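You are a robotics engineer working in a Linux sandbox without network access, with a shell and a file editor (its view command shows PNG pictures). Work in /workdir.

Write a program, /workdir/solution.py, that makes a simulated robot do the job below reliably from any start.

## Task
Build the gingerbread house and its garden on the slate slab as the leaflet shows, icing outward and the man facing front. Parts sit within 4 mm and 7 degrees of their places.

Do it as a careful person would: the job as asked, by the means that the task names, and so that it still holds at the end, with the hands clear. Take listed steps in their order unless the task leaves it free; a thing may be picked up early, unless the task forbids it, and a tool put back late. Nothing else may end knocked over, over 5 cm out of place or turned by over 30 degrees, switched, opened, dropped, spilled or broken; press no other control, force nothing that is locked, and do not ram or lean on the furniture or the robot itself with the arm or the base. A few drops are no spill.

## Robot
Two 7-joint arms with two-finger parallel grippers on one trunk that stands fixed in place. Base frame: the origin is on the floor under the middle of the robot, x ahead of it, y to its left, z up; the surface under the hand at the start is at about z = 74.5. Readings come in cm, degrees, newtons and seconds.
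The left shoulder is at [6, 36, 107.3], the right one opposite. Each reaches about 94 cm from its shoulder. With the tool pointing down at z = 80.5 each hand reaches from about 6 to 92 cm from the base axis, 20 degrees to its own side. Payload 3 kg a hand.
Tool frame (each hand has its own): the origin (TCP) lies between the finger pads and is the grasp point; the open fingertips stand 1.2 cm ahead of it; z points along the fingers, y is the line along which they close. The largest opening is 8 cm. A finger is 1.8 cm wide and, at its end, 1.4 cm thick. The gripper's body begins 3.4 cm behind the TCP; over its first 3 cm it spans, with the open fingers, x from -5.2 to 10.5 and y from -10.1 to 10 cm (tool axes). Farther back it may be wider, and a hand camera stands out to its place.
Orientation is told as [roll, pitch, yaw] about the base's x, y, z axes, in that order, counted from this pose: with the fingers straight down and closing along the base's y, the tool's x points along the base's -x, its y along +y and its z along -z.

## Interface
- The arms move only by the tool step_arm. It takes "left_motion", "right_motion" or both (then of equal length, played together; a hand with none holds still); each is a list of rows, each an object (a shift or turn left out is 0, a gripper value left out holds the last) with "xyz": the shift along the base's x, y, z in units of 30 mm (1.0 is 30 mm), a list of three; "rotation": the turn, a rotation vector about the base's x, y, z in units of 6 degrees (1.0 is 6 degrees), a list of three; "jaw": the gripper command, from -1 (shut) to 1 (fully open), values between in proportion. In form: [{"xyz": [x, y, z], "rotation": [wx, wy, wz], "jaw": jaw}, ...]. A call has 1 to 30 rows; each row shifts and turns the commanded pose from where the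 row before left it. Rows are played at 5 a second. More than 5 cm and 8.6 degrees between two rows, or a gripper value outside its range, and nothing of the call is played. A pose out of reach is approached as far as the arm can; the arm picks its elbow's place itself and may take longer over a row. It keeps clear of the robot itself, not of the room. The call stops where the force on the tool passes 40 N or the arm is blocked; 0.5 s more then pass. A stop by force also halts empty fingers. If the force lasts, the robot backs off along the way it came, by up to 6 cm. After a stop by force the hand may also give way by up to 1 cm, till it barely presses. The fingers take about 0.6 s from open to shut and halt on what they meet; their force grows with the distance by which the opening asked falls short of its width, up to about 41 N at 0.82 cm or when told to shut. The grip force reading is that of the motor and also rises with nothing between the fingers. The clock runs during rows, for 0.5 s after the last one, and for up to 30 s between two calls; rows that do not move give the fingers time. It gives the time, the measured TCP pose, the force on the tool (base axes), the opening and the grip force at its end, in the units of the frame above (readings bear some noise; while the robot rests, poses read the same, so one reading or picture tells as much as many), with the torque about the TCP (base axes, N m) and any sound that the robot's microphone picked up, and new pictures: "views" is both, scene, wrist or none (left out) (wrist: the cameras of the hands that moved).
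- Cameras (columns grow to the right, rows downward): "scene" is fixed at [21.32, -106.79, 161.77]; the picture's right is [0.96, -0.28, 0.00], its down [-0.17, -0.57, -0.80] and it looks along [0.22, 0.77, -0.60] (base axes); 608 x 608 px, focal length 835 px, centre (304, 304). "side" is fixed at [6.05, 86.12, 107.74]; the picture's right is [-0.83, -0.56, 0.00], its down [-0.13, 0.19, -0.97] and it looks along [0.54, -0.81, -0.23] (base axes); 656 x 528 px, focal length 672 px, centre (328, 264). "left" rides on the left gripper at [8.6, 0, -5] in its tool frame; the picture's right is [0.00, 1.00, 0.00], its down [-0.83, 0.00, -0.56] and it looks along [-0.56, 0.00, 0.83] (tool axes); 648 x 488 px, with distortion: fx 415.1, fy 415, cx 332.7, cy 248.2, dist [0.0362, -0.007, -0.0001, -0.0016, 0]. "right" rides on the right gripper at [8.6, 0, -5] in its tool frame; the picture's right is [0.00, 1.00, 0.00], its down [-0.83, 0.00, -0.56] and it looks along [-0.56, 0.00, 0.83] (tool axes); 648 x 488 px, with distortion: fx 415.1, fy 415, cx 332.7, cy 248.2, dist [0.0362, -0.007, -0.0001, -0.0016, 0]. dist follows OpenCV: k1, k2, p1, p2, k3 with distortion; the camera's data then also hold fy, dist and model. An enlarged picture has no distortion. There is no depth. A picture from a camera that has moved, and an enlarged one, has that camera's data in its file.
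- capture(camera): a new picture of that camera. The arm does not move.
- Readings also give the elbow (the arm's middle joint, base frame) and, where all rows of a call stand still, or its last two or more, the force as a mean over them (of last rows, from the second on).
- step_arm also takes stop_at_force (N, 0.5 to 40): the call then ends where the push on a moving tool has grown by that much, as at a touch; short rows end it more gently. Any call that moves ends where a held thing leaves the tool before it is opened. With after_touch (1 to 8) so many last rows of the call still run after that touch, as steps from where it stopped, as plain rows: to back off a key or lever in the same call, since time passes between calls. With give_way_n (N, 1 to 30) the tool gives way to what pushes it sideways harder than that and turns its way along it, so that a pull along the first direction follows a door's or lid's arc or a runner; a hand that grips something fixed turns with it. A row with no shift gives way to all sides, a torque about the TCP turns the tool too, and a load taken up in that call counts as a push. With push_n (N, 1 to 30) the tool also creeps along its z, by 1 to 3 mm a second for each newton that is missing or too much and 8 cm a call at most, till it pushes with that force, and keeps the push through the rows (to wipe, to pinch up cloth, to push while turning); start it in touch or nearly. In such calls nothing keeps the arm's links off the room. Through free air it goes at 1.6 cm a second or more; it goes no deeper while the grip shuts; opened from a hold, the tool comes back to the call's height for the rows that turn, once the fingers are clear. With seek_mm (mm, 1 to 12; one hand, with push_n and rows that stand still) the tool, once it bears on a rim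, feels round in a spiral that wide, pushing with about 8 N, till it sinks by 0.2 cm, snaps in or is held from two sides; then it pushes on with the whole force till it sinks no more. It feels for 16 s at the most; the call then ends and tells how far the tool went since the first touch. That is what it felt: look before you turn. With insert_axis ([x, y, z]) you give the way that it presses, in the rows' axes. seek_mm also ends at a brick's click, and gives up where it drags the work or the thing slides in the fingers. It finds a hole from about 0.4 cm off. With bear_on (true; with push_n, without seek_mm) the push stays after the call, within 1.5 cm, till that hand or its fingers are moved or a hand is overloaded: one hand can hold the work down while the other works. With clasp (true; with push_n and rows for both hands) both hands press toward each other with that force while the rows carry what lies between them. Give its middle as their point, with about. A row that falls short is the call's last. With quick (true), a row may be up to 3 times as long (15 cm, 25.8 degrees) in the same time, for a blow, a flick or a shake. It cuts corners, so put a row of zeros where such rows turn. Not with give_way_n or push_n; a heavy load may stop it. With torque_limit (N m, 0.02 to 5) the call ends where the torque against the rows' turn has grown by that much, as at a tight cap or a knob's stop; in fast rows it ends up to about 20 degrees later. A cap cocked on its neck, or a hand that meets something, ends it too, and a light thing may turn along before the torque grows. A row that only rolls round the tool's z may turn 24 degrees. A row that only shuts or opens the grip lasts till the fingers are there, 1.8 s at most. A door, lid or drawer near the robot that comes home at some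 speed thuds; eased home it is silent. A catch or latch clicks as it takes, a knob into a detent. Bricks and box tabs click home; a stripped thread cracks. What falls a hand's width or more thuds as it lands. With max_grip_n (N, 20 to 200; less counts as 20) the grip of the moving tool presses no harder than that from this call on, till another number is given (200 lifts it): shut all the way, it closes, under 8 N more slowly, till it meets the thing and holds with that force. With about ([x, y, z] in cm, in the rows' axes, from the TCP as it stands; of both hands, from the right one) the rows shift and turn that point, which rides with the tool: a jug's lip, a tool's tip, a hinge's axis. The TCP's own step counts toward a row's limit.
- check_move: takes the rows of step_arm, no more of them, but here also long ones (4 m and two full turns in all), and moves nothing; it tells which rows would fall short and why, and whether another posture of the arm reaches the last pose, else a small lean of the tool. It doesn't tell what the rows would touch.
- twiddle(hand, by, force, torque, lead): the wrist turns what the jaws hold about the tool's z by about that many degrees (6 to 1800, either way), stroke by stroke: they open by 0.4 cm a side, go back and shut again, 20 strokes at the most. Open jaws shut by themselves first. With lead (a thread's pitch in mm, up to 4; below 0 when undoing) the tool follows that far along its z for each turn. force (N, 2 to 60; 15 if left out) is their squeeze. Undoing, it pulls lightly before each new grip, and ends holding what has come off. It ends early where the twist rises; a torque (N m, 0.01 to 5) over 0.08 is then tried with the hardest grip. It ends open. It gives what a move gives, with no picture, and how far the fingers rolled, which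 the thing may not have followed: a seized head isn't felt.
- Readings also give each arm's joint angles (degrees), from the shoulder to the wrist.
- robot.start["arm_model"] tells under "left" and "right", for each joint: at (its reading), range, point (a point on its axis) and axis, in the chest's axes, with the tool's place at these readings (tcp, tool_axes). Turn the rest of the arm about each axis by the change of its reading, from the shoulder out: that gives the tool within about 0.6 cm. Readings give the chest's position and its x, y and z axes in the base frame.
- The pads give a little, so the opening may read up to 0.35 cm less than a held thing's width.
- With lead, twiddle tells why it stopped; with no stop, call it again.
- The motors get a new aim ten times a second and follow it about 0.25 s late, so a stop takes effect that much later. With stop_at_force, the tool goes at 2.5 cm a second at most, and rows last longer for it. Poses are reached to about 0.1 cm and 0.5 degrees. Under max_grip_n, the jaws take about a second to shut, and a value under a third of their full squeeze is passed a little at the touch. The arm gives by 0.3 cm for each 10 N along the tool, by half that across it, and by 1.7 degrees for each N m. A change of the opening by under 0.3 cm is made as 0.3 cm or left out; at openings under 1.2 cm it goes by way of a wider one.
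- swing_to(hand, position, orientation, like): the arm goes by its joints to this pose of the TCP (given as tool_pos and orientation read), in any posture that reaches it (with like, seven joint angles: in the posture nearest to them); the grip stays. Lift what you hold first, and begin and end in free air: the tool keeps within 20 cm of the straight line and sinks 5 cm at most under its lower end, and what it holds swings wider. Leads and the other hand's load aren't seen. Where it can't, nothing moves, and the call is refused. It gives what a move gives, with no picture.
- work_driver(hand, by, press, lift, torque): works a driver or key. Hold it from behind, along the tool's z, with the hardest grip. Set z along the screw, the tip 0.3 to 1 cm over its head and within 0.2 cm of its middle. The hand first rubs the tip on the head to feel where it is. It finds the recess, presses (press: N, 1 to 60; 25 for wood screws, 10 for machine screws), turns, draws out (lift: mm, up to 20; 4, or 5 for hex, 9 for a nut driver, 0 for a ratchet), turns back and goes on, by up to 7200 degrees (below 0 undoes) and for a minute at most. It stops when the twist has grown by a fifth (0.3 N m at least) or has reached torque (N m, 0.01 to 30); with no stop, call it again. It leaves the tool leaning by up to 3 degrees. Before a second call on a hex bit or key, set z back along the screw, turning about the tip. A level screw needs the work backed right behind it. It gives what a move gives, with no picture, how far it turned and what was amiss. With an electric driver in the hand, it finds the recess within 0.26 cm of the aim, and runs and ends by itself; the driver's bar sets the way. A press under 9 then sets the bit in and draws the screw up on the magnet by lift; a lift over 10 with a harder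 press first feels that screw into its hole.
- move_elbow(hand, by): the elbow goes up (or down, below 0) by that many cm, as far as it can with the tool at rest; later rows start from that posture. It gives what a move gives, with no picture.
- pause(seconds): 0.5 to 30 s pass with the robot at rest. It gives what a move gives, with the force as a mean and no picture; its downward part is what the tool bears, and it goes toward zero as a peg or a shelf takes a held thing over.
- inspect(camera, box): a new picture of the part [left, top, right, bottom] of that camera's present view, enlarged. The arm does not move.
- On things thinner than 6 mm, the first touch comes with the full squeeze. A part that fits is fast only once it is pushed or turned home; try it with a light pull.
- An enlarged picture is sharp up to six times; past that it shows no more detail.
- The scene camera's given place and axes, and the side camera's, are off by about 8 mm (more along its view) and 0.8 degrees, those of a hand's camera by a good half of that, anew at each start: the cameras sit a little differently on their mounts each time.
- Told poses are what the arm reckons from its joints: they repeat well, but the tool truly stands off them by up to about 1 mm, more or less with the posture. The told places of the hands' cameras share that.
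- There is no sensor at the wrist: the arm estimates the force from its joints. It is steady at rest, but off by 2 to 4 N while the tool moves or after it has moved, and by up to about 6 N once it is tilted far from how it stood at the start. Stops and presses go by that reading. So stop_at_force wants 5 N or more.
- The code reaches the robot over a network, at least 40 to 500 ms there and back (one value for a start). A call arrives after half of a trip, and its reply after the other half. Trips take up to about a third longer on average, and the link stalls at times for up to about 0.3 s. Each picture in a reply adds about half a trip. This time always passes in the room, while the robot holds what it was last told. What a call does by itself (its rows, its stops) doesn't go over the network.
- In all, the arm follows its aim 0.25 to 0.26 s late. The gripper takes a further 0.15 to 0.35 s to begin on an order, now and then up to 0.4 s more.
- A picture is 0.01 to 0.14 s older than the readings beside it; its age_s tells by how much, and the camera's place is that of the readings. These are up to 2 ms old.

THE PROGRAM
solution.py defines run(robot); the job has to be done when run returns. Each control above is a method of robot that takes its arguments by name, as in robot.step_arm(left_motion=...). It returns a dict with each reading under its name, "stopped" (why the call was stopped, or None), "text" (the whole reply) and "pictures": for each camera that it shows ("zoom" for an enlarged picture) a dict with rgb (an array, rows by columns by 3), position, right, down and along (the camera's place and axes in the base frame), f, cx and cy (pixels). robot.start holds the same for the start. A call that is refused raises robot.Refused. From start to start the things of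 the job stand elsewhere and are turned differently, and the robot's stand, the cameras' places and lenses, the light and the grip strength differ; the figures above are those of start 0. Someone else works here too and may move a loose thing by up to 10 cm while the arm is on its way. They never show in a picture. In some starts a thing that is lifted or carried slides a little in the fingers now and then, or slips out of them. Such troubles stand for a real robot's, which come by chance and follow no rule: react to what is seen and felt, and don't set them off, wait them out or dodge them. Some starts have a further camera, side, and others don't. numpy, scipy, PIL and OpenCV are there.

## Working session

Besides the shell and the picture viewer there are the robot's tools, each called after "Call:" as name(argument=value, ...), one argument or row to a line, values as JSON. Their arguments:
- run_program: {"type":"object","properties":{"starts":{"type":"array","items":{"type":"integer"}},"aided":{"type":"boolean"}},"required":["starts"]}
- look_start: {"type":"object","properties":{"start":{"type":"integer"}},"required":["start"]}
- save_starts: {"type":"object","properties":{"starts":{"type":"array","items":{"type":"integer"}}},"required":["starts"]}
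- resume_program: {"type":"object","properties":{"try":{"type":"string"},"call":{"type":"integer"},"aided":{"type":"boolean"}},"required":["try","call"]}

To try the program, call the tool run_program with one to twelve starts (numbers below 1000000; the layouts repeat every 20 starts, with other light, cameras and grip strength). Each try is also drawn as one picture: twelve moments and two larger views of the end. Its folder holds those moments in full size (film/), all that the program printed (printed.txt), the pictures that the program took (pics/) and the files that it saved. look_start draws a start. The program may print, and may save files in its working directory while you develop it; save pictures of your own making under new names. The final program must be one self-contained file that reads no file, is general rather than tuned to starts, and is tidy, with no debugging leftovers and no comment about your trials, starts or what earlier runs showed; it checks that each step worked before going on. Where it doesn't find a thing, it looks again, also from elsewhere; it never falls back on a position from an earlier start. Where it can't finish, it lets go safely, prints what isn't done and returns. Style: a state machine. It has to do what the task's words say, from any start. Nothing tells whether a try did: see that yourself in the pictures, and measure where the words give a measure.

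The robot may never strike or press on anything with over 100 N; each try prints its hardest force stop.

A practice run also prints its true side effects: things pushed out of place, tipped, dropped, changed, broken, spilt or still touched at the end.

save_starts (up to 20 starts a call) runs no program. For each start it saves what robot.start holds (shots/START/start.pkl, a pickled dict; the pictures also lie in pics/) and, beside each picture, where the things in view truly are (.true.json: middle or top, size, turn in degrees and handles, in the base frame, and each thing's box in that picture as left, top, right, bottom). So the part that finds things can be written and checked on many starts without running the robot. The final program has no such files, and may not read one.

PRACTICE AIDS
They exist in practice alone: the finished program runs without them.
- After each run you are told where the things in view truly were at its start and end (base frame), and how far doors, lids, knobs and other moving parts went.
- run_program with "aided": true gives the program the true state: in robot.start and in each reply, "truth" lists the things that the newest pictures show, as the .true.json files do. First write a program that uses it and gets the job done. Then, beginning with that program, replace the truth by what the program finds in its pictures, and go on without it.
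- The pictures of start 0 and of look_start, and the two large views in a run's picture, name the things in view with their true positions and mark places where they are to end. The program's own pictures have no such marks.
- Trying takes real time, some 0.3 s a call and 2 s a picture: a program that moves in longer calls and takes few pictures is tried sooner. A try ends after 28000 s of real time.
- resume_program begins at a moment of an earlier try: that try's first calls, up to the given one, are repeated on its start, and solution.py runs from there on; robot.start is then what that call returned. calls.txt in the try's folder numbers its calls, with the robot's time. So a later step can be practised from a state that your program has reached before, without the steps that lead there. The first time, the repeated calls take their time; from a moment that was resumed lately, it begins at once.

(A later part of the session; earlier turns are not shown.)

Call:
run_program(
  starts=[23,24,14,16,27,20,25,26,28,29,30,31],
  aided=true,
)

```text
start 23: the program ran to its end; ended at 1216 s after 574 calls; force stops 0; side effects: none; picture: runs/016_start23/film.png
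truly, at the start (base frame, cm): slate slab middle [41.3, -2.1, 75.6], turned -90.0 degrees; gingerbread wall middle [35.9, 27.5, 78.3], turned -93.0 degrees; gingerbread door gable middle [50.4, 26.6, 80.9], turned -93.0 degrees; short biscuit tree middle [36.6, 39.0, 78.3], turned -93.0 degrees; tall biscuit tree middle [51.1, 38.1, 79.3], turned -93.0 degrees; gingerbread roof middle [37.6, -26.2, 76.4], turned -92.0 degrees; gingerbread wall middle [42.9, 27.1, 78.3], turned -93.0 degrees; gingerbread plain gable middle [58.4, 26.1, 80.9], turned -93.0 degrees; short biscuit tree middle [43.6, 38.6, 78.3], turned -93.0 degrees; tall biscuit tree middle [59.1, 37.6, 79.3], turned -93.0 degrees; gingerbread roof middle [40.6, -43.9, 76.4], turned -170.0 degrees; gingerbread man middle [55.6, -27.3, 78.6], turned -92.0 degrees; chocolate biscuit fence middle [55.2, -37.3, 77.0], turned -92.0 degrees; candy stick middle [48.9, -32.0, 76.6], turned 0.0 degrees; first biscuit board middle [47.6, 30.8, 75.3], turned -93.0 degrees; second biscuit board middle [44.4, -32.9, 75.4], turned -92.0 degrees
truly, at the end (base frame, cm): slate slab middle [41.3, -2.1, 75.6], turned -90.0 degrees; gingerbread wall middle [43.7, 2.3, 78.9], turned -180.0 degrees; gingerbread door gable middle [39.3, -2.2, 81.5], turned -90.0 degrees; short biscuit tree middle [45.2, 9.2, 78.9], turned -90.0 degrees; tall biscuit tree middle [45.1, 9.1, 79.9], turned -180.0 degrees; gingerbread roof middle [43.8, 1.4, 85.6], turned 90.0 degrees; gingerbread wall middle [43.7, -6.6, 78.9], turned 0.0 degrees; gingerbread plain gable middle [48.2, -2.2, 81.5], turned 90.0 degrees; short biscuit tree middle [45.3, -13.4, 78.9], turned 90.0 degrees; tall biscuit tree middle [45.3, -13.3, 79.9],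 turned 179.0 degrees; gingerbread roof middle [43.8, -5.7, 85.6], turned -90.0 degrees; gingerbread man middle [34.3, 6.4, 79.2], turned -90.0 degrees; chocolate biscuit fence middle [34.3, -10.7, 77.6], turned 90.0 degrees; candy stick middle [43.7, -2.2, 87.7], turned -90.0 degrees; second biscuit board middle [44.3, -32.9, 75.4], turned -92.0 degrees; first biscuit board middle [47.6, 30.8, 75.3], turned -93.0 degrees
[carry] Trouble: the man slipped out of the fingers
[carry] Trouble: the right arm was stopped on its way
[recover] Trouble: the fence slipped out of the fingers
The house and its garden are built.

start 24: the program ran to its end; ended at 819 s after 483 calls; force stops 0; side effects: none; picture: runs/016_start24/film.png
truly, at the start (base frame, cm): slate slab middle [49.4, 8.3, 75.6], turned -93.0 degrees; gingerbread wall middle [35.1, 36.8, 78.3], turned -92.0 degrees; gingerbread door gable middle [49.6, 36.2, 80.9], turned -92.0 degrees; short biscuit tree middle [35.5, 48.2, 78.3], turned -92.0 degrees; tall biscuit tree middle [50.0, 47.7, 79.3], turned -92.0 degrees; gingerbread roof middle [36.8, -15.1, 76.4], turned 103.0 degrees; gingerbread wall middle [42.1, 36.5, 78.3], turned -92.0 degrees; gingerbread plain gable middle [57.6, 35.9, 80.9], turned -92.0 degrees; short biscuit tree middle [42.5, 48.0, 78.3], turned -92.0 degrees; tall biscuit tree middle [58.0, 47.4, 79.3], turned -92.0 degrees; gingerbread roof middle [36.5, -34.5, 76.4], turned 39.0 degrees; gingerbread man middle [58.0, -17.5, 78.6], turned -90.0 degrees; chocolate biscuit fence middle [58.0, -27.5, 77.0], turned -90.0 degrees; candy stick middle [51.5, -22.5, 76.6], turned 1.0 degrees; first biscuit board middle [46.7, 40.3, 75.3], turned -92.0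 degrees; gingerbread leaflet middle [82.9, 11.6, 87.8], turned -107.0 degrees
truly, at the end (base frame, cm): slate slab middle [49.4, 8.3, 75.6], turned -93.0 degrees; gingerbread wall middle [52.1, 12.6, 78.9], turned 177.0 degrees; gingerbread door gable middle [47.4, 8.4, 81.5], turned -93.0 degrees; short biscuit tree middle [54.0, 19.2, 78.9], turned -93.0 degrees; tall biscuit tree middle [54.0, 19.2, 79.9], turned 177.0 degrees; gingerbread roof middle [51.7, 4.6, 85.6], turned 87.0 degrees; gingerbread wall middle [51.6, 3.6, 78.9], turned -3.0 degrees; gingerbread plain gable middle [56.3, 7.9, 81.5], turned 87.0 degrees; short biscuit tree middle [52.8, -3.2, 78.9], turned 87.0 degrees; tall biscuit tree middle [52.8, -3.3, 79.9], turned 177.0 degrees; gingerbread roof middle [52.1, 11.7, 85.6], turned -93.0 degrees; gingerbread man middle [42.9, 17.1, 79.2], turned -93.0 degrees; chocolate biscuit fence middle [42.0, 0.2, 77.6], turned 87.0 degrees; candy stick middle [52.0, 8.1, 87.7], turned 87.0 degrees; first biscuit board middle [46.7, 40.3, 75.3], turned -92.0 degrees
The house and its garden are built.

start 14: the program ran to its end; ended at 995 s after 498 calls; force stops 0; side effects: none; picture: runs/016_start14/film.png
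truly, at the start (base frame, cm): slate slab middle [38.4, -2.9, 75.6], turned -87.0 degrees; gingerbread wall middle [31.3, 23.3, 78.3], turned -85.0 degrees; gingerbread door gable middle [45.7, 24.5, 80.9], turned -85.0 degrees; short biscuit tree middle [30.3, 34.8, 78.3], turned -85.0 degrees; tall biscuit tree middle [44.8, 36.0, 79.3], turned -85.0 degrees; gingerbread roof middle [35.5, -27.5, 76.4], turned -93.0 degrees; gingerbread wall middle [38.2, 23.9, 78.3], turned -85.0 degrees; gingerbread plain gable middle [53.7, 25.2, 80.9], turned -85.0 degrees; short biscuit tree middle [37.3, 35.4, 78.3], turned -85.0 degrees; tall biscuit tree middle [52.8, 36.6, 79.3], turned -85.0 degrees; gingerbread roof middle [32.4, -44.8, 76.4], turned -74.0 degrees; gingerbread man middle [53.4, -28.9, 78.6], turned -93.0 degrees; chocolate biscuit fence middle [52.9, -38.9, 77.0], turned -93.0 degrees; candy stick middle [46.7, -33.6, 76.6], turned -1.0 degrees; gingerbread leaflet middle [76.3, 0.9, 87.8], turned -94.0 degrees; first biscuit board middle [42.4, 28.3, 75.3], turned -85.0 degrees
truly, at the end (base frame, cm): slate slab middle [38.4, -2.9, 75.6], turned -87.0 degrees; gingerbread wall middle [40.7, 1.8, 78.9], turned -177.0 degrees; gingerbread door gable middle [36.3, -3.0, 81.5], turned -87.0 degrees; short biscuit tree middle [41.8, 8.6, 78.9], turned 93.0 degrees; tall biscuit tree middle [41.8, 8.6, 79.9], turned -177.0 degrees; gingerbread roof middle [41.1, -6.3, 85.6], turned -87.0 degrees; gingerbread wall middle [41.1, -7.2, 78.9], turned 3.0 degrees; gingerbread plain gable middle [45.4, -2.5, 81.5], turned 93.0 degrees; short biscuit tree middle [43.0, -13.9, 78.9], turned -87.0 degrees; tall biscuit tree middle [43.0, -13.9, 79.9], turned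 -177.0 degrees; gingerbread roof middle [40.8, 0.8, 85.6], turned -87.0 degrees; gingerbread man middle [31.0, 5.2, 79.2], turned -87.0 degrees; chocolate biscuit fence middle [31.8, -11.7, 77.6], turned 93.0 degrees; candy stick middle [41.0, -2.7, 87.7], turned 93.0 degrees; second biscuit board middle [42.0, -34.3, 75.4], turned -93.0 degrees; first biscuit board middle [42.4, 28.3, 75.3], turned -85.0 degrees
[reach] Trouble: the roof is no longer where it was
The house and its garden are built.

start 16: the program ran to its end; ended at 862 s after 484 calls; force stops 0; side effects: none; picture: runs/016_start16/film.png
truly, at the start (base frame, cm): slate slab middle [41.4, -11.6, 75.6], turned -85.0 degrees; gingerbread wall middle [28.4, 16.7, 78.3], turned -89.0 degrees; gingerbread door gable middle [42.9, 16.8, 80.9], turned -89.0 degrees; short biscuit tree middle [28.3, 28.2, 78.3], turned -89.0 degrees; tall biscuit tree middle [42.8, 28.3, 79.3], turned -89.0 degrees; gingerbread roof middle [35.3, -37.0, 76.4], turned -101.0 degrees; gingerbread wall middle [35.4, 16.8, 78.3], turned -89.0 degrees; gingerbread plain gable middle [50.9, 16.9, 80.9], turned -89.0 degrees; short biscuit tree middle [35.3, 28.3, 78.3], turned -89.0 degrees; tall biscuit tree middle [50.8, 28.4, 79.3], turned -89.0 degrees; gingerbread roof middle [35.8, -50.1, 76.4], turned 174.0 degrees; gingerbread man middle [52.9, -40.9, 78.6], turned -101.0 degrees; chocolate biscuit fence middle [51.0, -50.7, 77.0], turned -101.0 degrees; candy stick middle [45.5, -44.6, 76.6], turned -12.0 degrees; gingerbread leaflet middle [75.2, -12.3, 87.8], turned -85.0 degrees; first biscuit board middle [39.9, 20.8, 75.3], turned -89.0 degrees
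truly, at the end (base frame, cm): slate slab middle [41.4, -11.6, 75.6], turned -85.0 degrees; gingerbread wall middle [43.5, -6.9, 78.9], turned -175.0 degrees; gingerbread door gable middle [39.4, -11.8, 81.5], turned -85.0 degrees; short biscuit tree middle [44.5, 0.0, 78.9], turned 95.0 degrees; tall biscuit tree middle [44.5, 0.0, 79.9], turned 5.0 degrees; gingerbread roof middle [43.6, -7.9, 85.6], turned 95.0 degrees; gingerbread wall middle [44.3, -15.9, 78.9], turned 5.0 degrees; gingerbread plain gable middle [48.4, -11.1, 81.5], turned 95.0 degrees; short biscuit tree middle [46.4, -22.5, 78.9], turned -86.0 degrees; tall biscuit tree middle [46.3, -22.4, 79.9], turned -176.0 degrees; gingerbread roof middle [44.2, -15.0, 85.6], turned -85.0 degrees; gingerbread man middle [33.7, -3.7, 79.2], turned -85.0 degrees; chocolate biscuit fence middle [35.2, -20.6, 77.6], turned 95.0 degrees; candy stick middle [44.1, -11.4, 87.7], turned 95.0 degrees; second biscuit board middle [40.9, -44.7, 75.4], turned -101.0 degrees
The house and its garden are built.

start 27: the program ran to its end; ended at 900 s after 549 calls; force stops 0; side effects: none; picture: runs/016_start27/film.png
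truly, at the start (base frame, cm): slate slab middle [38.5, -4.8, 75.6], turned -89.0 degrees; gingerbread wall middle [31.0, 21.2, 78.3], turned -91.0 degrees; gingerbread door gable middle [45.5, 20.9, 80.9], turned -91.0 degrees; short biscuit tree middle [31.2, 32.7, 78.3], turned -91.0 degrees; tall biscuit tree middle [45.7, 32.4, 79.3], turned -91.0 degrees; gingerbread roof middle [27.6, -29.7, 76.4], turned -5.0 degrees; gingerbread wall middle [38.0, 21.1, 78.3], turned -91.0 degrees; gingerbread plain gable middle [53.5, 20.8, 80.9], turned -91.0 degrees; short biscuit tree middle [38.2, 32.6, 78.3], turned -91.0 degrees; tall biscuit tree middle [53.7, 32.3, 79.3], turned -91.0 degrees; gingerbread roof middle [37.7, -44.6, 76.4], turned -28.0 degrees; gingerbread man middle [53.7, -34.4, 78.6], turned -98.0 degrees; chocolate biscuit fence middle [52.3, -44.3, 77.0], turned -98.0 degrees; candy stick middle [46.6, -38.5, 76.6], turned -8.0 degrees; first biscuit board middle [42.5, 25.0, 75.3], turned -91.0 degrees; gingerbread leaflet middle [75.4, -7.3, 87.8], turned -87.0 degrees
truly, at the end (base frame, cm): slate slab middle [38.5, -4.8, 75.6], turned -89.0 degrees; gingerbread wall middle [40.9, -0.2, 78.9], turned -179.0 degrees; gingerbread door gable middle [36.4, -4.8, 81.5], turned -89.0 degrees; short biscuit tree middle [42.4, 6.5, 78.9], turned 91.0 degrees; tall biscuit tree middle [42.4, 6.5, 79.9], turned 0.0 degrees; gingerbread roof middle [41.0, -1.1, 85.6], turned -89.0 degrees; gingerbread wall middle [41.0, -9.2, 78.9], turned 1.0 degrees; gingerbread plain gable middle [45.4, -4.6, 81.5], turned 91.0 degrees; short biscuit tree middle [42.6, -16.0, 78.9], turned -90.0 degrees; tall biscuit tree middle [42.6, -16.1, 79.9], turned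 -180.0 degrees; gingerbread roof middle [41.0, -8.3, 85.6], turned 91.0 degrees; gingerbread man middle [31.4, 3.7, 79.2], turned -89.0 degrees; chocolate biscuit fence middle [31.5, -13.4, 77.6], turned 91.0 degrees; candy stick middle [41.1, -4.7, 87.7], turned -89.0 degrees; second biscuit board middle [42.0, -38.8, 75.4], turned -98.0 degrees
[reach] Trouble: the left arm finds no clear way
The house and its garden are built.

start 20: the program ran to its end; ended at 969 s after 482 calls; force stops 0; side effects: none; picture: runs/016_start20/film.png
truly, at the start (base frame, cm): slate slab middle [49.8, 3.9, 75.6], turned -84.0 degrees; gingerbread wall middle [42.1, 32.5, 78.3], turned -86.0 degrees; gingerbread door gable middle [56.5, 33.4, 80.9], turned -86.0 degrees; short biscuit tree middle [41.3, 43.9, 78.3], turned -86.0 degrees; tall biscuit tree middle [55.8, 44.9, 79.3], turned -86.0 degrees; gingerbread roof middle [45.2, -22.4, 76.4], turned -87.0 degrees; gingerbread wall middle [49.0, 32.9, 78.3], turned -86.0 degrees; gingerbread plain gable middle [64.5, 33.9, 80.9], turned -86.0 degrees; short biscuit tree middle [48.3, 44.4, 78.3], turned -86.0 degrees; tall biscuit tree middle [63.8, 45.4, 79.3], turned -86.0 degrees; gingerbread roof middle [40.6, -38.4, 76.4], turned 147.0 degrees; gingerbread man middle [63.2, -21.9, 78.6], turned -87.0 degrees; chocolate biscuit fence middle [63.7, -31.9, 77.0], turned -87.0 degrees; candy stick middle [57.0, -27.3, 76.6], turned 4.0 degrees; first biscuit board middle [53.3, 37.2, 75.3], turned -86.0 degrees; second biscuit board middle [52.5, -28.5, 75.4], turned -87.0 degrees
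truly, at the end (base frame, cm): slate slab middle [49.8, 3.9, 75.6], turned -84.0 degrees; gingerbread wall middle [51.7, 8.7, 78.9], turned -174.0 degrees; gingerbread door gable middle [47.7, 3.7, 81.5], turned -84.0 degrees; short biscuit tree middle [52.6, 15.6, 78.9], turned -84.0 degrees; tall biscuit tree middle [52.6, 15.5, 79.9], turned -174.0 degrees; gingerbread roof middle [52.7, 0.7, 85.6], turned 96.0 degrees; gingerbread wall middle [52.7, -0.3, 78.9], turned 6.0 degrees; gingerbread plain gable middle [56.6, 4.7, 81.5], turned 96.0 degrees; short biscuit tree middle [54.9, -6.9, 78.9], turned 96.0 degrees; tall biscuit tree middle [54.9, -6.9, 79.9], turned -174.0 degrees; gingerbread roof middle [51.9, 7.8, 85.6], turned 96.0 degrees; gingerbread man middle [41.9, 11.7, 79.2], turned -84.0 degrees; chocolate biscuit fence middle [43.7, -5.3, 77.6], turned 96.0 degrees; candy stick middle [52.3, 4.2, 87.7], turned 96.0 degrees; first biscuit board middle [53.3, 37.2, 75.3], turned -86.0 degrees
The house and its garden are built.

start 25: the program ran to its end; ended at 991 s after 556 calls; force stops 0; side effects: none; picture: runs/016_start25/film.png
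truly, at the start (base frame, cm): slate slab middle [46.1, -5.7, 75.6], turned -88.0 degrees; gingerbread wall middle [35.6, 23.0, 78.3], turned -89.0 degrees; gingerbread door gable middle [50.1, 23.2, 80.9], turned -89.0 degrees; short biscuit tree middle [35.4, 34.5, 78.3], turned -89.0 degrees; tall biscuit tree middle [49.9, 34.7, 79.3], turned -89.0 degrees; gingerbread roof middle [34.0, -30.4, 76.4], turned -177.0 degrees; gingerbread wall middle [42.6, 23.1, 78.3], turned -89.0 degrees; gingerbread plain gable middle [58.1, 23.4, 80.9], turned -89.0 degrees; short biscuit tree middle [42.4, 34.6, 78.3], turned -89.0 degrees; tall biscuit tree middle [57.9, 34.9, 79.3], turned -89.0 degrees; gingerbread roof middle [43.2, -47.1, 76.4], turned 178.0 degrees; gingerbread man middle [58.0, -32.5, 78.6], turned -90.0 degrees; chocolate biscuit fence middle [58.0, -42.5, 77.0], turned -90.0 degrees; candy stick middle [51.5, -37.5, 76.6], turned 0.0 degrees; second biscuit board middle [47.0, -38.5, 75.4], turned -90.0 degrees; gingerbread leaflet middle [84.0, -8.0, 87.8], turned -92.0 degrees
truly, at the end (base frame, cm): slate slab middle [46.1, -5.7, 75.6], turned -88.0 degrees; gingerbread wall middle [48.4, -1.1, 78.9], turned -178.0 degrees; gingerbread door gable middle [44.1, -5.8, 81.5], turned -88.0 degrees; short biscuit tree middle [49.7, 5.7, 78.9], turned 92.0 degrees; tall biscuit tree middle [49.6, 5.7, 79.9], turned 2.0 degrees; gingerbread roof middle [48.5, -2.0, 85.6], turned 92.0 degrees; gingerbread wall middle [48.8, -10.1, 78.9], turned 2.0 degrees; gingerbread plain gable middle [53.1, -5.4, 81.5], turned 92.0 degrees; short biscuit tree middle [50.5, -16.8, 78.9], turned -88.0 degrees; tall biscuit tree middle [50.5, -16.8, 79.9],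 turned -178.0 degrees; gingerbread roof middle [48.7, -9.1, 85.6], turned -88.0 degrees; gingerbread man middle [38.8, 2.6, 79.2], turned -87.0 degrees; chocolate biscuit fence middle [39.5, -14.5, 77.6], turned 92.0 degrees; candy stick middle [48.6, -5.6, 87.7], turned -88.0 degrees; second biscuit board middle [47.1, -38.5, 75.4], turned -90.0 degrees
[carry] Trouble: the roof slipped out of the fingers
[carry] Trouble: the short tree slipped out of the fingers
The house and its garden are built.

start 26: the program ran to its end; ended at 806 s after 474 calls; force stops 0; side effects: none; picture: runs/016_start26/film.png
truly, at the start (base frame, cm): slate slab middle [52.5, 4.7, 75.6], turned -90.0 degrees; gingerbread wall middle [39.7, 30.6, 78.3], turned -87.0 degrees; gingerbread door gable middle [54.1, 31.4, 80.9], turned -87.0 degrees; short biscuit tree middle [39.0, 42.1, 78.3], turned -87.0 degrees; tall biscuit tree middle [53.5, 42.9, 79.3], turned -87.0 degrees; gingerbread roof middle [41.0, -22.7, 76.4], turned -135.0 degrees; gingerbread wall middle [46.7, 31.0, 78.3], turned -87.0 degrees; gingerbread plain gable middle [62.1, 31.8, 80.9], turned -87.0 degrees; short biscuit tree middle [46.0, 42.5, 78.3], turned -87.0 degrees; tall biscuit tree middle [61.5, 43.3, 79.3], turned -87.0 degrees; gingerbread roof middle [46.7, -39.3, 76.4], turned 89.0 degrees; gingerbread man middle [63.1, -23.3, 78.6], turned -91.0 degrees; chocolate biscuit fence middle [62.9, -33.3, 77.0], turned -91.0 degrees; candy stick middle [56.5, -28.1, 76.6], turned 0.0 degrees; first biscuit board middle [50.9, 35.2, 75.3], turned -87.0 degrees; second biscuit board middle [52.0, -29.0, 75.4], turned -91.0 degrees
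truly, at the end (base frame, cm): slate slab middle [52.5, 4.7, 75.6], turned -90.0 degrees; gingerbread wall middle [55.0, 9.2, 78.9], turned -180.0 degrees; gingerbread door gable middle [50.5, 4.7, 81.5], turned -90.0 degrees; short biscuit tree middle [56.4, 15.9, 78.9], turned 90.0 degrees; tall biscuit tree middle [56.4, 15.9, 79.9], turned -180.0 degrees; gingerbread roof middle [55.1, 8.3, 85.6], turned 90.0 degrees; gingerbread wall middle [55.0, 0.2, 78.9], turned 0.0 degrees; gingerbread plain gable middle [59.5, 4.7, 81.5], turned 90.0 degrees; short biscuit tree middle [56.6, -6.6, 78.9], turned 91.0 degrees; tall biscuit tree middle [56.5, -6.5, 79.9], turned -180.0 degrees; gingerbread roof middle [55.1, 1.1, 85.6], turned 90.0 degrees; gingerbread man middle [45.4, 13.1, 79.2], turned -89.0 degrees; chocolate biscuit fence middle [45.5, -3.8, 77.6], turned 90.0 degrees; candy stick middle [55.1, 4.7, 87.7], turned 90.0 degrees; first biscuit board middle [50.9, 35.2, 75.3], turned -87.0 degrees
The house and its garden are built.

start 28: the program ran to its end; ended at 976 s after 474 calls; force stops 0; side effects: none; picture: runs/016_start28/film.png
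truly, at the start (base frame, cm): slate slab middle [52.9, -5.1, 75.6], turned -88.0 degrees; gingerbread wall middle [41.9, 21.8, 78.3], turned -92.0 degrees; gingerbread door gable middle [56.4, 21.2, 80.9], turned -92.0 degrees; short biscuit tree middle [42.3, 33.3, 78.3], turned -92.0 degrees; tall biscuit tree middle [56.8, 32.7, 79.3], turned -92.0 degrees; gingerbread roof middle [43.2, -30.9, 76.4], turned -95.0 degrees; gingerbread wall middle [48.9, 21.5, 78.3], turned -92.0 degrees; gingerbread plain gable middle [64.4, 21.0, 80.9], turned -92.0 degrees; short biscuit tree middle [49.3, 33.0, 78.3], turned -92.0 degrees; tall biscuit tree middle [64.8, 32.4, 79.3], turned -92.0 degrees; gingerbread roof middle [42.3, -41.9, 76.4], turned -95.0 degrees; gingerbread man middle [61.1, -32.9, 78.6], turned -95.0 degrees; chocolate biscuit fence middle [60.3, -42.9, 77.0], turned -95.0 degrees; candy stick middle [54.2, -37.4, 76.6], turned -7.0 degrees; first biscuit board middle [53.5, 25.3, 75.3], turned -92.0 degrees; gingerbread leaflet middle [86.7, -12.6, 87.8], turned -90.0 degrees
truly, at the end (base frame, cm): slate slab middle [52.9, -5.1, 75.6], turned -88.0 degrees; gingerbread wall middle [55.2, -0.5, 78.9], turned -178.0 degrees; gingerbread door gable middle [50.9, -5.1, 81.5], turned -88.0 degrees; short biscuit tree middle [56.5, 6.3, 78.9], turned 92.0 degrees; tall biscuit tree middle [56.5, 6.3, 79.9], turned -178.0 degrees; gingerbread roof middle [55.5, -8.5, 85.6], turned -88.0 degrees; gingerbread wall middle [55.5, -9.5, 78.9], turned 2.0 degrees; gingerbread plain gable middle [59.9, -4.8, 81.5], turned 92.0 degrees; short biscuit tree middle [57.3, -16.2, 78.9], turned -88.0 degrees; tall biscuit tree middle [57.2, -16.2, 79.9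], turned -178.0 degrees; gingerbread roof middle [55.4, -1.4, 85.6], turned -88.0 degrees; gingerbread man middle [45.6, 3.1, 79.2], turned -89.0 degrees; chocolate biscuit fence middle [46.2, -13.8, 77.6], turned 92.0 degrees; candy stick middle [55.4, -5.0, 87.7], turned 92.0 degrees; second biscuit board middle [49.7, -38.0, 75.4], turned -95.0 degrees
The house and its garden are built.

start 29: the program ran to its end; ended at 789 s after 490 calls; force stops 0; side effects: none; picture: runs/016_start29/film.png
truly, at the start (base frame, cm): slate slab middle [51.0, 3.4, 75.6], turned -99.0 degrees; gingerbread wall middle [41.9, 32.3, 78.3], turned -90.0 degrees; gingerbread door gable middle [56.4, 32.4, 80.9], turned -90.0 degrees; short biscuit tree middle [41.8, 43.8, 78.3], turned -90.0 degrees; tall biscuit tree middle [56.3, 43.9, 79.3], turned -90.0 degrees; gingerbread roof middle [40.7, -20.5, 76.4], turned 80.0 degrees; gingerbread wall middle [48.9, 32.3, 78.3], turned -90.0 degrees; gingerbread plain gable middle [64.4, 32.4, 80.9], turned -90.0 degrees; short biscuit tree middle [48.8, 43.8, 78.3], turned -90.0 degrees; tall biscuit tree middle [64.3, 43.9, 79.3], turned -90.0 degrees; gingerbread roof middle [46.5, -39.8, 76.4], turned 104.0 degrees; gingerbread man middle [63.2, -23.2, 78.6], turned -93.0 degrees; chocolate biscuit fence middle [62.7, -33.2, 77.0], turned -93.0 degrees; candy stick middle [56.5, -27.9, 76.6], turned -1.0 degrees; first biscuit board middle [53.4, 36.3, 75.3], turned -90.0 degrees; second biscuit board middle [51.9, -28.7, 75.4], turned -93.0 degrees
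truly, at the end (base frame, cm): slate slab middle [51.0, 3.4, 75.6], turned -99.0 degrees; gingerbread wall middle [54.2, 7.4, 78.9], turned 171.0 degrees; gingerbread door gable middle [49.0, 3.6, 81.5], turned -99.0 degrees; short biscuit tree middle [56.7, 13.9, 78.9], turned -99.0 degrees; tall biscuit tree middle [56.7, 13.8, 79.9], turned -9.0 degrees; gingerbread roof middle [54.0, 6.4, 85.6], turned 81.0 degrees; gingerbread wall middle [52.7, -1.5, 78.9], turned -9.0 degrees; gingerbread plain gable middle [57.9, 2.2, 81.5], turned 81.0 degrees; short biscuit tree middle [53.2, -8.4, 78.9], turned -99.0 degrees; tall biscuit tree middle [53.2, -8.3, 79.9], turned 171.0 degrees; gingerbread roof middle [52.9, -0.6, 85.6], turned 81.0 degrees; gingerbread man middle [45.4, 12.8, 79.2], turned -99.0 degrees; chocolate biscuit fence middle [42.8, -3.9, 77.6], turned 81.0 degrees; candy stick middle [53.4, 2.9, 87.7], turned 81.0 degrees; first biscuit board middle [53.4, 36.3, 75.3], turned -90.0 degrees
truly, parts that move: pink mailer left front ear turns from 90 (shut) to 0 (open) degrees: -0 at the start, -0 to -0 on the way, -0 at the end; pink mailer left outer wall turns from 90 (shut) to 0 (open) degrees: -0 at the start, -0 to -0 on the way, -0 at the end; pink mailer left back ear turns from 90 (shut) to 0 (open) degrees: 0 at the start, 0 to 0 on the way, 0 at the end
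The house and its garden are built.

start 30: the program ran to its end; ended at 989 s after 487 calls; force stops 0; side effects: none; picture: runs/016_start30/film.png
truly, at the start (base frame, cm): slate slab middle [50.4, -1.8, 75.6], turned -99.0 degrees; gingerbread wall middle [39.2, 25.5, 78.3], turned -86.0 degrees; gingerbread door gable middle [53.6, 26.5, 80.9], turned -86.0 degrees; short biscuit tree middle [38.3, 36.9, 78.3], turned -86.0 degrees; tall biscuit tree middle [52.8, 38.0, 79.3], turned -86.0 degrees; gingerbread roof middle [44.0, -31.7, 76.4], turned -85.0 degrees; gingerbread wall middle [46.1, 26.0, 78.3], turned -86.0 degrees; gingerbread plain gable middle [61.6, 27.1, 80.9], turned -86.0 degrees; short biscuit tree middle [45.3, 37.4, 78.3], turned -86.0 degrees; tall biscuit tree middle [60.7, 38.6, 79.3], turned -86.0 degrees; gingerbread roof middle [41.6, -44.3, 76.4], turned -178.0 degrees; gingerbread man middle [62.0, -30.7, 78.6], turned -85.0 degrees; chocolate biscuit fence middle [62.8, -40.7, 77.0], turned -85.0 degrees; candy stick middle [55.9, -36.2, 76.6], turned 4.0 degrees; first biscuit board middle [50.3, 30.3, 75.3], turned -86.0 degrees
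truly, at the end (base frame, cm): slate slab middle [50.4, -1.8, 75.6], turned -99.0 degrees; gingerbread wall middle [53.6, 2.3, 78.9], turned 171.0 degrees; gingerbread door gable middle [48.4, -1.4, 81.5], turned -99.0 degrees; short biscuit tree middle [56.2, 8.6, 78.9], turned 81.0 degrees; tall biscuit tree middle [56.1, 8.6, 79.9], turned 171.0 degrees; gingerbread roof middle [52.3, -5.7, 85.6], turned 81.0 degrees; gingerbread wall middle [52.1, -6.6, 78.9], turned -9.0 degrees; gingerbread plain gable middle [57.3, -2.9, 81.5], turned 80.0 degrees; short biscuit tree middle [52.5, -13.5, 78.9], turned -99.0 degrees; tall biscuit tree middle [52.5, -13.5, 79.9], turned 171.0 degrees; gingerbread roof middle [53.6, 1.3, 85.6], turned 81.0 degrees; gingerbread man middle [44.9, 7.7, 79.2], turned -99.0 degrees; chocolate biscuit fence middle [42.1, -9.0, 77.6], turned 81.0 degrees; candy stick middle [52.8, -2.1, 87.7], turned 81.0 degrees; second biscuit board middle [51.6, -37.6, 75.4], turned -85.0 degrees
truly, parts that move: pink mailer front wall turns from 90 (shut) to 0 (open) degrees: 0 at the start, 0 to 0 on the way, 0 at the end; pink mailer left outer wall turns from 90 (shut) to 0 (open) degrees: -0 at the start, -0 to -0 on the way, -0 at the end
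[carry] Trouble: the right hand was stopped on its way down
The house and its garden are built.

start 31: the program ran to its end; ended at 798 s after 478 calls; force stops 0; side effects: none; picture: runs/016_start31/film.png
truly, at the start (base frame, cm): slate slab middle [56.6, -1.2, 75.6], turned -83.0 degrees; gingerbread wall middle [46.5, 26.6, 78.3], turned -87.0 degrees; gingerbread door gable middle [61.0, 27.3, 80.9], turned -87.0 degrees; short biscuit tree middle [46.0, 38.1, 78.3], turned -87.0 degrees; tall biscuit tree middle [60.5, 38.8, 79.3], turned -87.0 degrees; gingerbread roof middle [52.8, -24.6, 76.4], turned -102.0 degrees; gingerbread wall middle [53.5, 26.9, 78.3], turned -87.0 degrees; gingerbread plain gable middle [69.0, 27.6, 80.9], turned -87.0 degrees; short biscuit tree middle [53.0, 38.4, 78.3], turned -87.0 degrees; tall biscuit tree middle [68.5, 39.1, 79.3], turned -87.0 degrees; gingerbread roof middle [43.2, -40.5, 76.4], turned 175.0 degrees; gingerbread man middle [68.5, -29.0, 78.6], turned -95.0 degrees; chocolate biscuit fence middle [67.5, -38.9, 77.0], turned -95.0 degrees; candy stick middle [61.5, -33.3, 76.6], turned -6.0 degrees; first biscuit board middle [57.9, 31.1, 75.3], turned -87.0 degrees; second biscuit board middle [56.9, -33.9, 75.4], turned -95.0 degrees
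truly, at the end (base frame, cm): slate slab middle [56.6, -1.2, 75.6], turned -83.0 degrees; gingerbread wall middle [58.5, 3.6, 78.9], turned -173.0 degrees; gingerbread door gable middle [54.6, -1.4, 81.5], turned -83.0 degrees; short biscuit tree middle [59.1, 10.5, 78.9], turned -83.0 degrees; tall biscuit tree middle [59.1, 10.4, 79.9], turned -173.0 degrees; gingerbread roof middle [59.6, -4.4, 85.6], turned 97.0 degrees; gingerbread wall middle [59.6, -5.4, 78.9], turned 7.0 degrees; gingerbread plain gable middle [63.6, -0.3, 81.5], turned 97.0 degrees; short biscuit tree middle [62.0, -11.9, 78.9], turned 98.0 degrees; tall biscuit tree middle [62.0, -11.9, 79.9], turned -173.0 degrees; gingerbread roof middle [58.7, 2.7, 85.6], turned 97.0 degrees; gingerbread man middle [48.6, 6.4, 79.2], turned -83.0 degrees; chocolate biscuit fence middle [50.8, -10.5, 77.6], turned 98.0 degrees; candy stick middle [59.1, -0.9, 87.8], turned 96.0 degrees
The house and its garden are built.
```

```bash
cd /workdir && for s in 23 27 30; do echo "=== $s"; grep -n "Trouble\|STOP\|REFUSED\|SHORT\|force" runs/016_start$s/trace.txt | cut -c1-260; done; echo; for s in 24 14 16 20 25 26 28 29 31; do echo "=== $s"; grep -n "Trouble\|STOP\|REFUSED\|SHORT\|force" runs/016_start$s/trace.txt | cut -c1-200; done
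```

```text
=== 23
212:   REFUSED swing_to it found no way there; nothing moved
218:   STOP right stopped in row 3 (right hand): the force on the tool changed by as much as was asked; the  [] [-2.3, -2.1, 2.8] left to go [-0.06 -0.04 -0.36] w 0.91
360:   STOP right stopped in row 12 (right hand): the held thing left the tool; the commanded pose is now th ['heard: thud'] [-1.8, -1.0, 1.0] left to go [-0.04  0.06 -8.31] w 0.0
361:>> Trouble: the man slipped out of the fingers
433:   STOP right stopped (right hand): the held thing left the tool; the commanded pose is now the measured [] [-3.6, 2.2, 2.1] left to go [-14.53   8.61  -0.22] w 4.19
434:>> Trouble: the right arm was stopped on its way
436:>> Trouble: the fence slipped out of the fingers
479:   REFUSED swing_to it found no way there; nothing moved
=== 27
149:   REFUSED swing_to it found no way there; nothing moved
150:   REFUSED swing_to it found no way there; nothing moved
151:   REFUSED swing_to it found no way there; nothing moved
152:   REFUSED swing_to it found no way there; nothing moved
153:   REFUSED swing_to it found no way there; nothing moved
154:   REFUSED swing_to it found no way there; nothing moved
155:   REFUSED swing_to it found no way there; nothing moved
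156:   REFUSED swing_to it found no way there; nothing moved
157:   REFUSED swing_to it found no way there; nothing moved
158:   REFUSED swing_to it found no way there; nothing moved
159:   REFUSED swing_to it found no way there; nothing moved
160:   REFUSED swing_to it found no way there; nothing moved
161:   REFUSED swing_to it found no way there; nothing moved
162:   REFUSED swing_to it found no way there; nothing moved
163:   REFUSED swing_to it found no way there; nothing moved
164:   REFUSED swing_to it found no way there; nothing moved
165:   REFUSED swing_to it found no way there; nothing moved
166:   REFUSED swing_to it found no way there; nothing moved
167:   REFUSED swing_to it found no way there; nothing moved
168:   REFUSED swing_to it found no way there; nothing moved
169:   REFUSED swing_to it found no way there; nothing moved
170:   REFUSED swing_to it found no way there; nothing moved
171:   REFUSED swing_to it found no way there; nothing moved
172:   REFUSED swing_to it found no way there; nothing moved
173:   REFUSED swing_to it found no way there; nothing moved
174:   REFUSED swing_to it found no way there; nothing moved
175:   REFUSED swing_to it found no way there; nothing moved
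176:   REFUSED swing_to it found no way there; nothing moved
177:   REFUSED swing_to it found no way there; nothing moved
178:   REFUSED swing_to it found no way there; nothing moved
179:   REFUSED swing_to it found no way there; nothing moved
180:   REFUSED swing_to it found no way there; nothing moved
181:>> Trouble: the left arm finds no clear way
277:   STOP right stopped in row 3 (right hand): the force on the tool changed by as much as was asked; the  [] [0.9, 0.4, 2.4] left to go [-0.05 -0.05 -0.36] w 0.9
334:   STOP right stopped in row 11 (right hand): the force on the tool changed by as much as was asked; the [] [1.8, -1.4, -0.5] left to go [ 0.01  0.07 -0.42] w 0.61
423:   STOP right stopped in row 11 (right hand): the force on the tool changed by as much as was asked; the [] [2.1, -1.7, 0.3] left to go [-0.03 -0.08 -0.54] w 0.67
=== 30
99:   SHORT right [24.07  0.22] [ 69.7 -36.4   2.6 132.7 -28.5  75.4  77.3] clock: 273.7 left_tool_pos: [48.44, -1.43, 92.94] left_orientation: [-0.2, 0.1, -99.2] left_ft_force: [0.8, -1.5, 1.5] left_torque: [0.06, 0.08, 0.08]
100:>> Trouble: the right hand was stopped on its way down
242:   SHORT right [0.27 0.14] [ 34.8  19.8   1.1 121.5  -0.7  38.6  45.9] 
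243:   force right [0.6, -1.0, 7.1]

=== 24
217:   SHORT right [0.27 0.3 ] [ 43.1  28.3   0.8 107.6  -0.7  43.6  47.6] 
387:   STOP right stopped in row 11 (right hand): the force on the tool changed by as much as was asked; the [] [0.7, -0.8, 0.0] left to go [-0.01  0.02 -0.36] w 5.99
=== 14
156:   REFUSED swing_to it found no way there; nothing moved
179:>> Trouble: the roof is no longer where it was
=== 16
217:   SHORT right [0.35 0.19] [ 29.6   8.5   1.2 135.8   8.7  49.8  19.7] 
218:   force right [0.1, -1.2, 8.2]
388:   STOP right stopped in row 10 (right hand): the force on the tool changed by as much as was asked; the [] [0.4, 1.2, -1.8] left to go [-0.02 -0.08 -0.42] w 6.05
=== 20
46:   STOP right stopped in row 10 (right hand): the force on the tool changed by as much as was asked; the [] [1.2, 1.4, 1.6] left to go [-0.04 -0.05 -0.39] w 0.68
387:   STOP right stopped in row 11 (right hand): the force on the tool changed by as much as was asked; the [] [-0.1, -0.4, -0.3] left to go [-0.01 -0.03 -0.41] w 5.98
=== 25
2:   REFUSED swing_to it found no way there; nothing moved
3:   REFUSED swing_to it found no way there; nothing moved
4:   REFUSED swing_to it found no way there; nothing moved
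5:   REFUSED swing_to it found no way there; nothing moved
6:   REFUSED swing_to it found no way there; nothing moved
7:   REFUSED swing_to it found no way there; nothing moved
8:   REFUSED swing_to it found no way there; nothing moved
9:   REFUSED swing_to it found no way there; nothing moved
10:   REFUSED swing_to it found no way there; nothing moved
11:   REFUSED swing_to it found no way there; nothing moved
12:   REFUSED swing_to it found no way there; nothing moved
13:   REFUSED swing_to it found no way there; nothing moved
14:   REFUSED swing_to it found no way there; nothing moved
15:   REFUSED swing_to it found no way there; nothing moved
16:   REFUSED swing_to it found no way there; nothing moved
17:   REFUSED swing_to it found no way there; nothing moved
62:   STOP right stopped in row 10 (right hand): the force on the tool changed by as much as was asked; the [] [-1.6, 0.0, 1.6] left to go [-0.03 -0.03 -0.36] w 0.67
173:   STOP right stopped in row 4 (right hand): the held thing left the tool; the commanded pose is now the [] [-0.3, 1.5, -1.1] left to go [ 0.05  0.03 -0.01] w 0.0
174:>> Trouble: the roof slipped out of the fingers
271:   STOP right stopped in row 3 (right hand): the force on the tool changed by as much as was asked; the  [] [1.0, 0.3, 3.2] left to go [-0.05 -0.07 -0.33] w 0.9
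295:   REFUSED swing_to it found no way there; nothing moved
296:   STOP right stopped (right hand): the held thing left the tool; the commanded pose is now the measured [] [-1.5, 0.4, -0.9] left to go [-0.02  0.05  0.04] w 0.0
297:>> Trouble: the short tree slipped out of the fingers
483:   STOP right stopped in row 2 (right hand): the force on the tool changed by as much as was asked; the  [] [0.4, -0.1, 1.1] left to go [-0.04 -0.04 -0.01] w 5.99
=== 26
46:   STOP right stopped in row 10 (right hand): the force on the tool changed by as much as was asked; the [] [-0.5, 0.1, 1.8] left to go [-0.04 -0.02 -0.38] w 0.65
218:   SHORT right [0.38 0.12] [ 39.9  28.   -0.1 108.4  -1.3  42.4  40.6] 
388:   STOP right stopped in row 11 (right hand): the force on the tool changed by as much as was asked; the [] [-2.2, -0.3, 0.9] left to go [ 0.   -0.06 -0.42] w 6.01
=== 28
=== 29
222:   REFUSED swing_to it found no way there; nothing moved
228:   STOP right stopped in row 3 (right hand): the force on the tool changed by as much as was asked; the  [] [0.3, 0.5, 1.9] left to go [ 0.   -0.06 -0.45] w 0.9
370:   STOP right stopped in row 11 (right hand): the force on the tool changed by as much as was asked; the [] [0.2, -0.3, -0.6] left to go [-0.08 -0.06 -0.48] w 0.66
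402:   STOP right stopped in row 11 (right hand): the force on the tool changed by as much as was asked; the [] [-0.5, 0.9, 0.0] left to go [ 0.02 -0.09 -0.32] w 5.97
=== 31
217:   SHORT right [0.27 0.14] [  31.5   27.9    2.1  108.3   -1.6   43.3 -152.8] 
```

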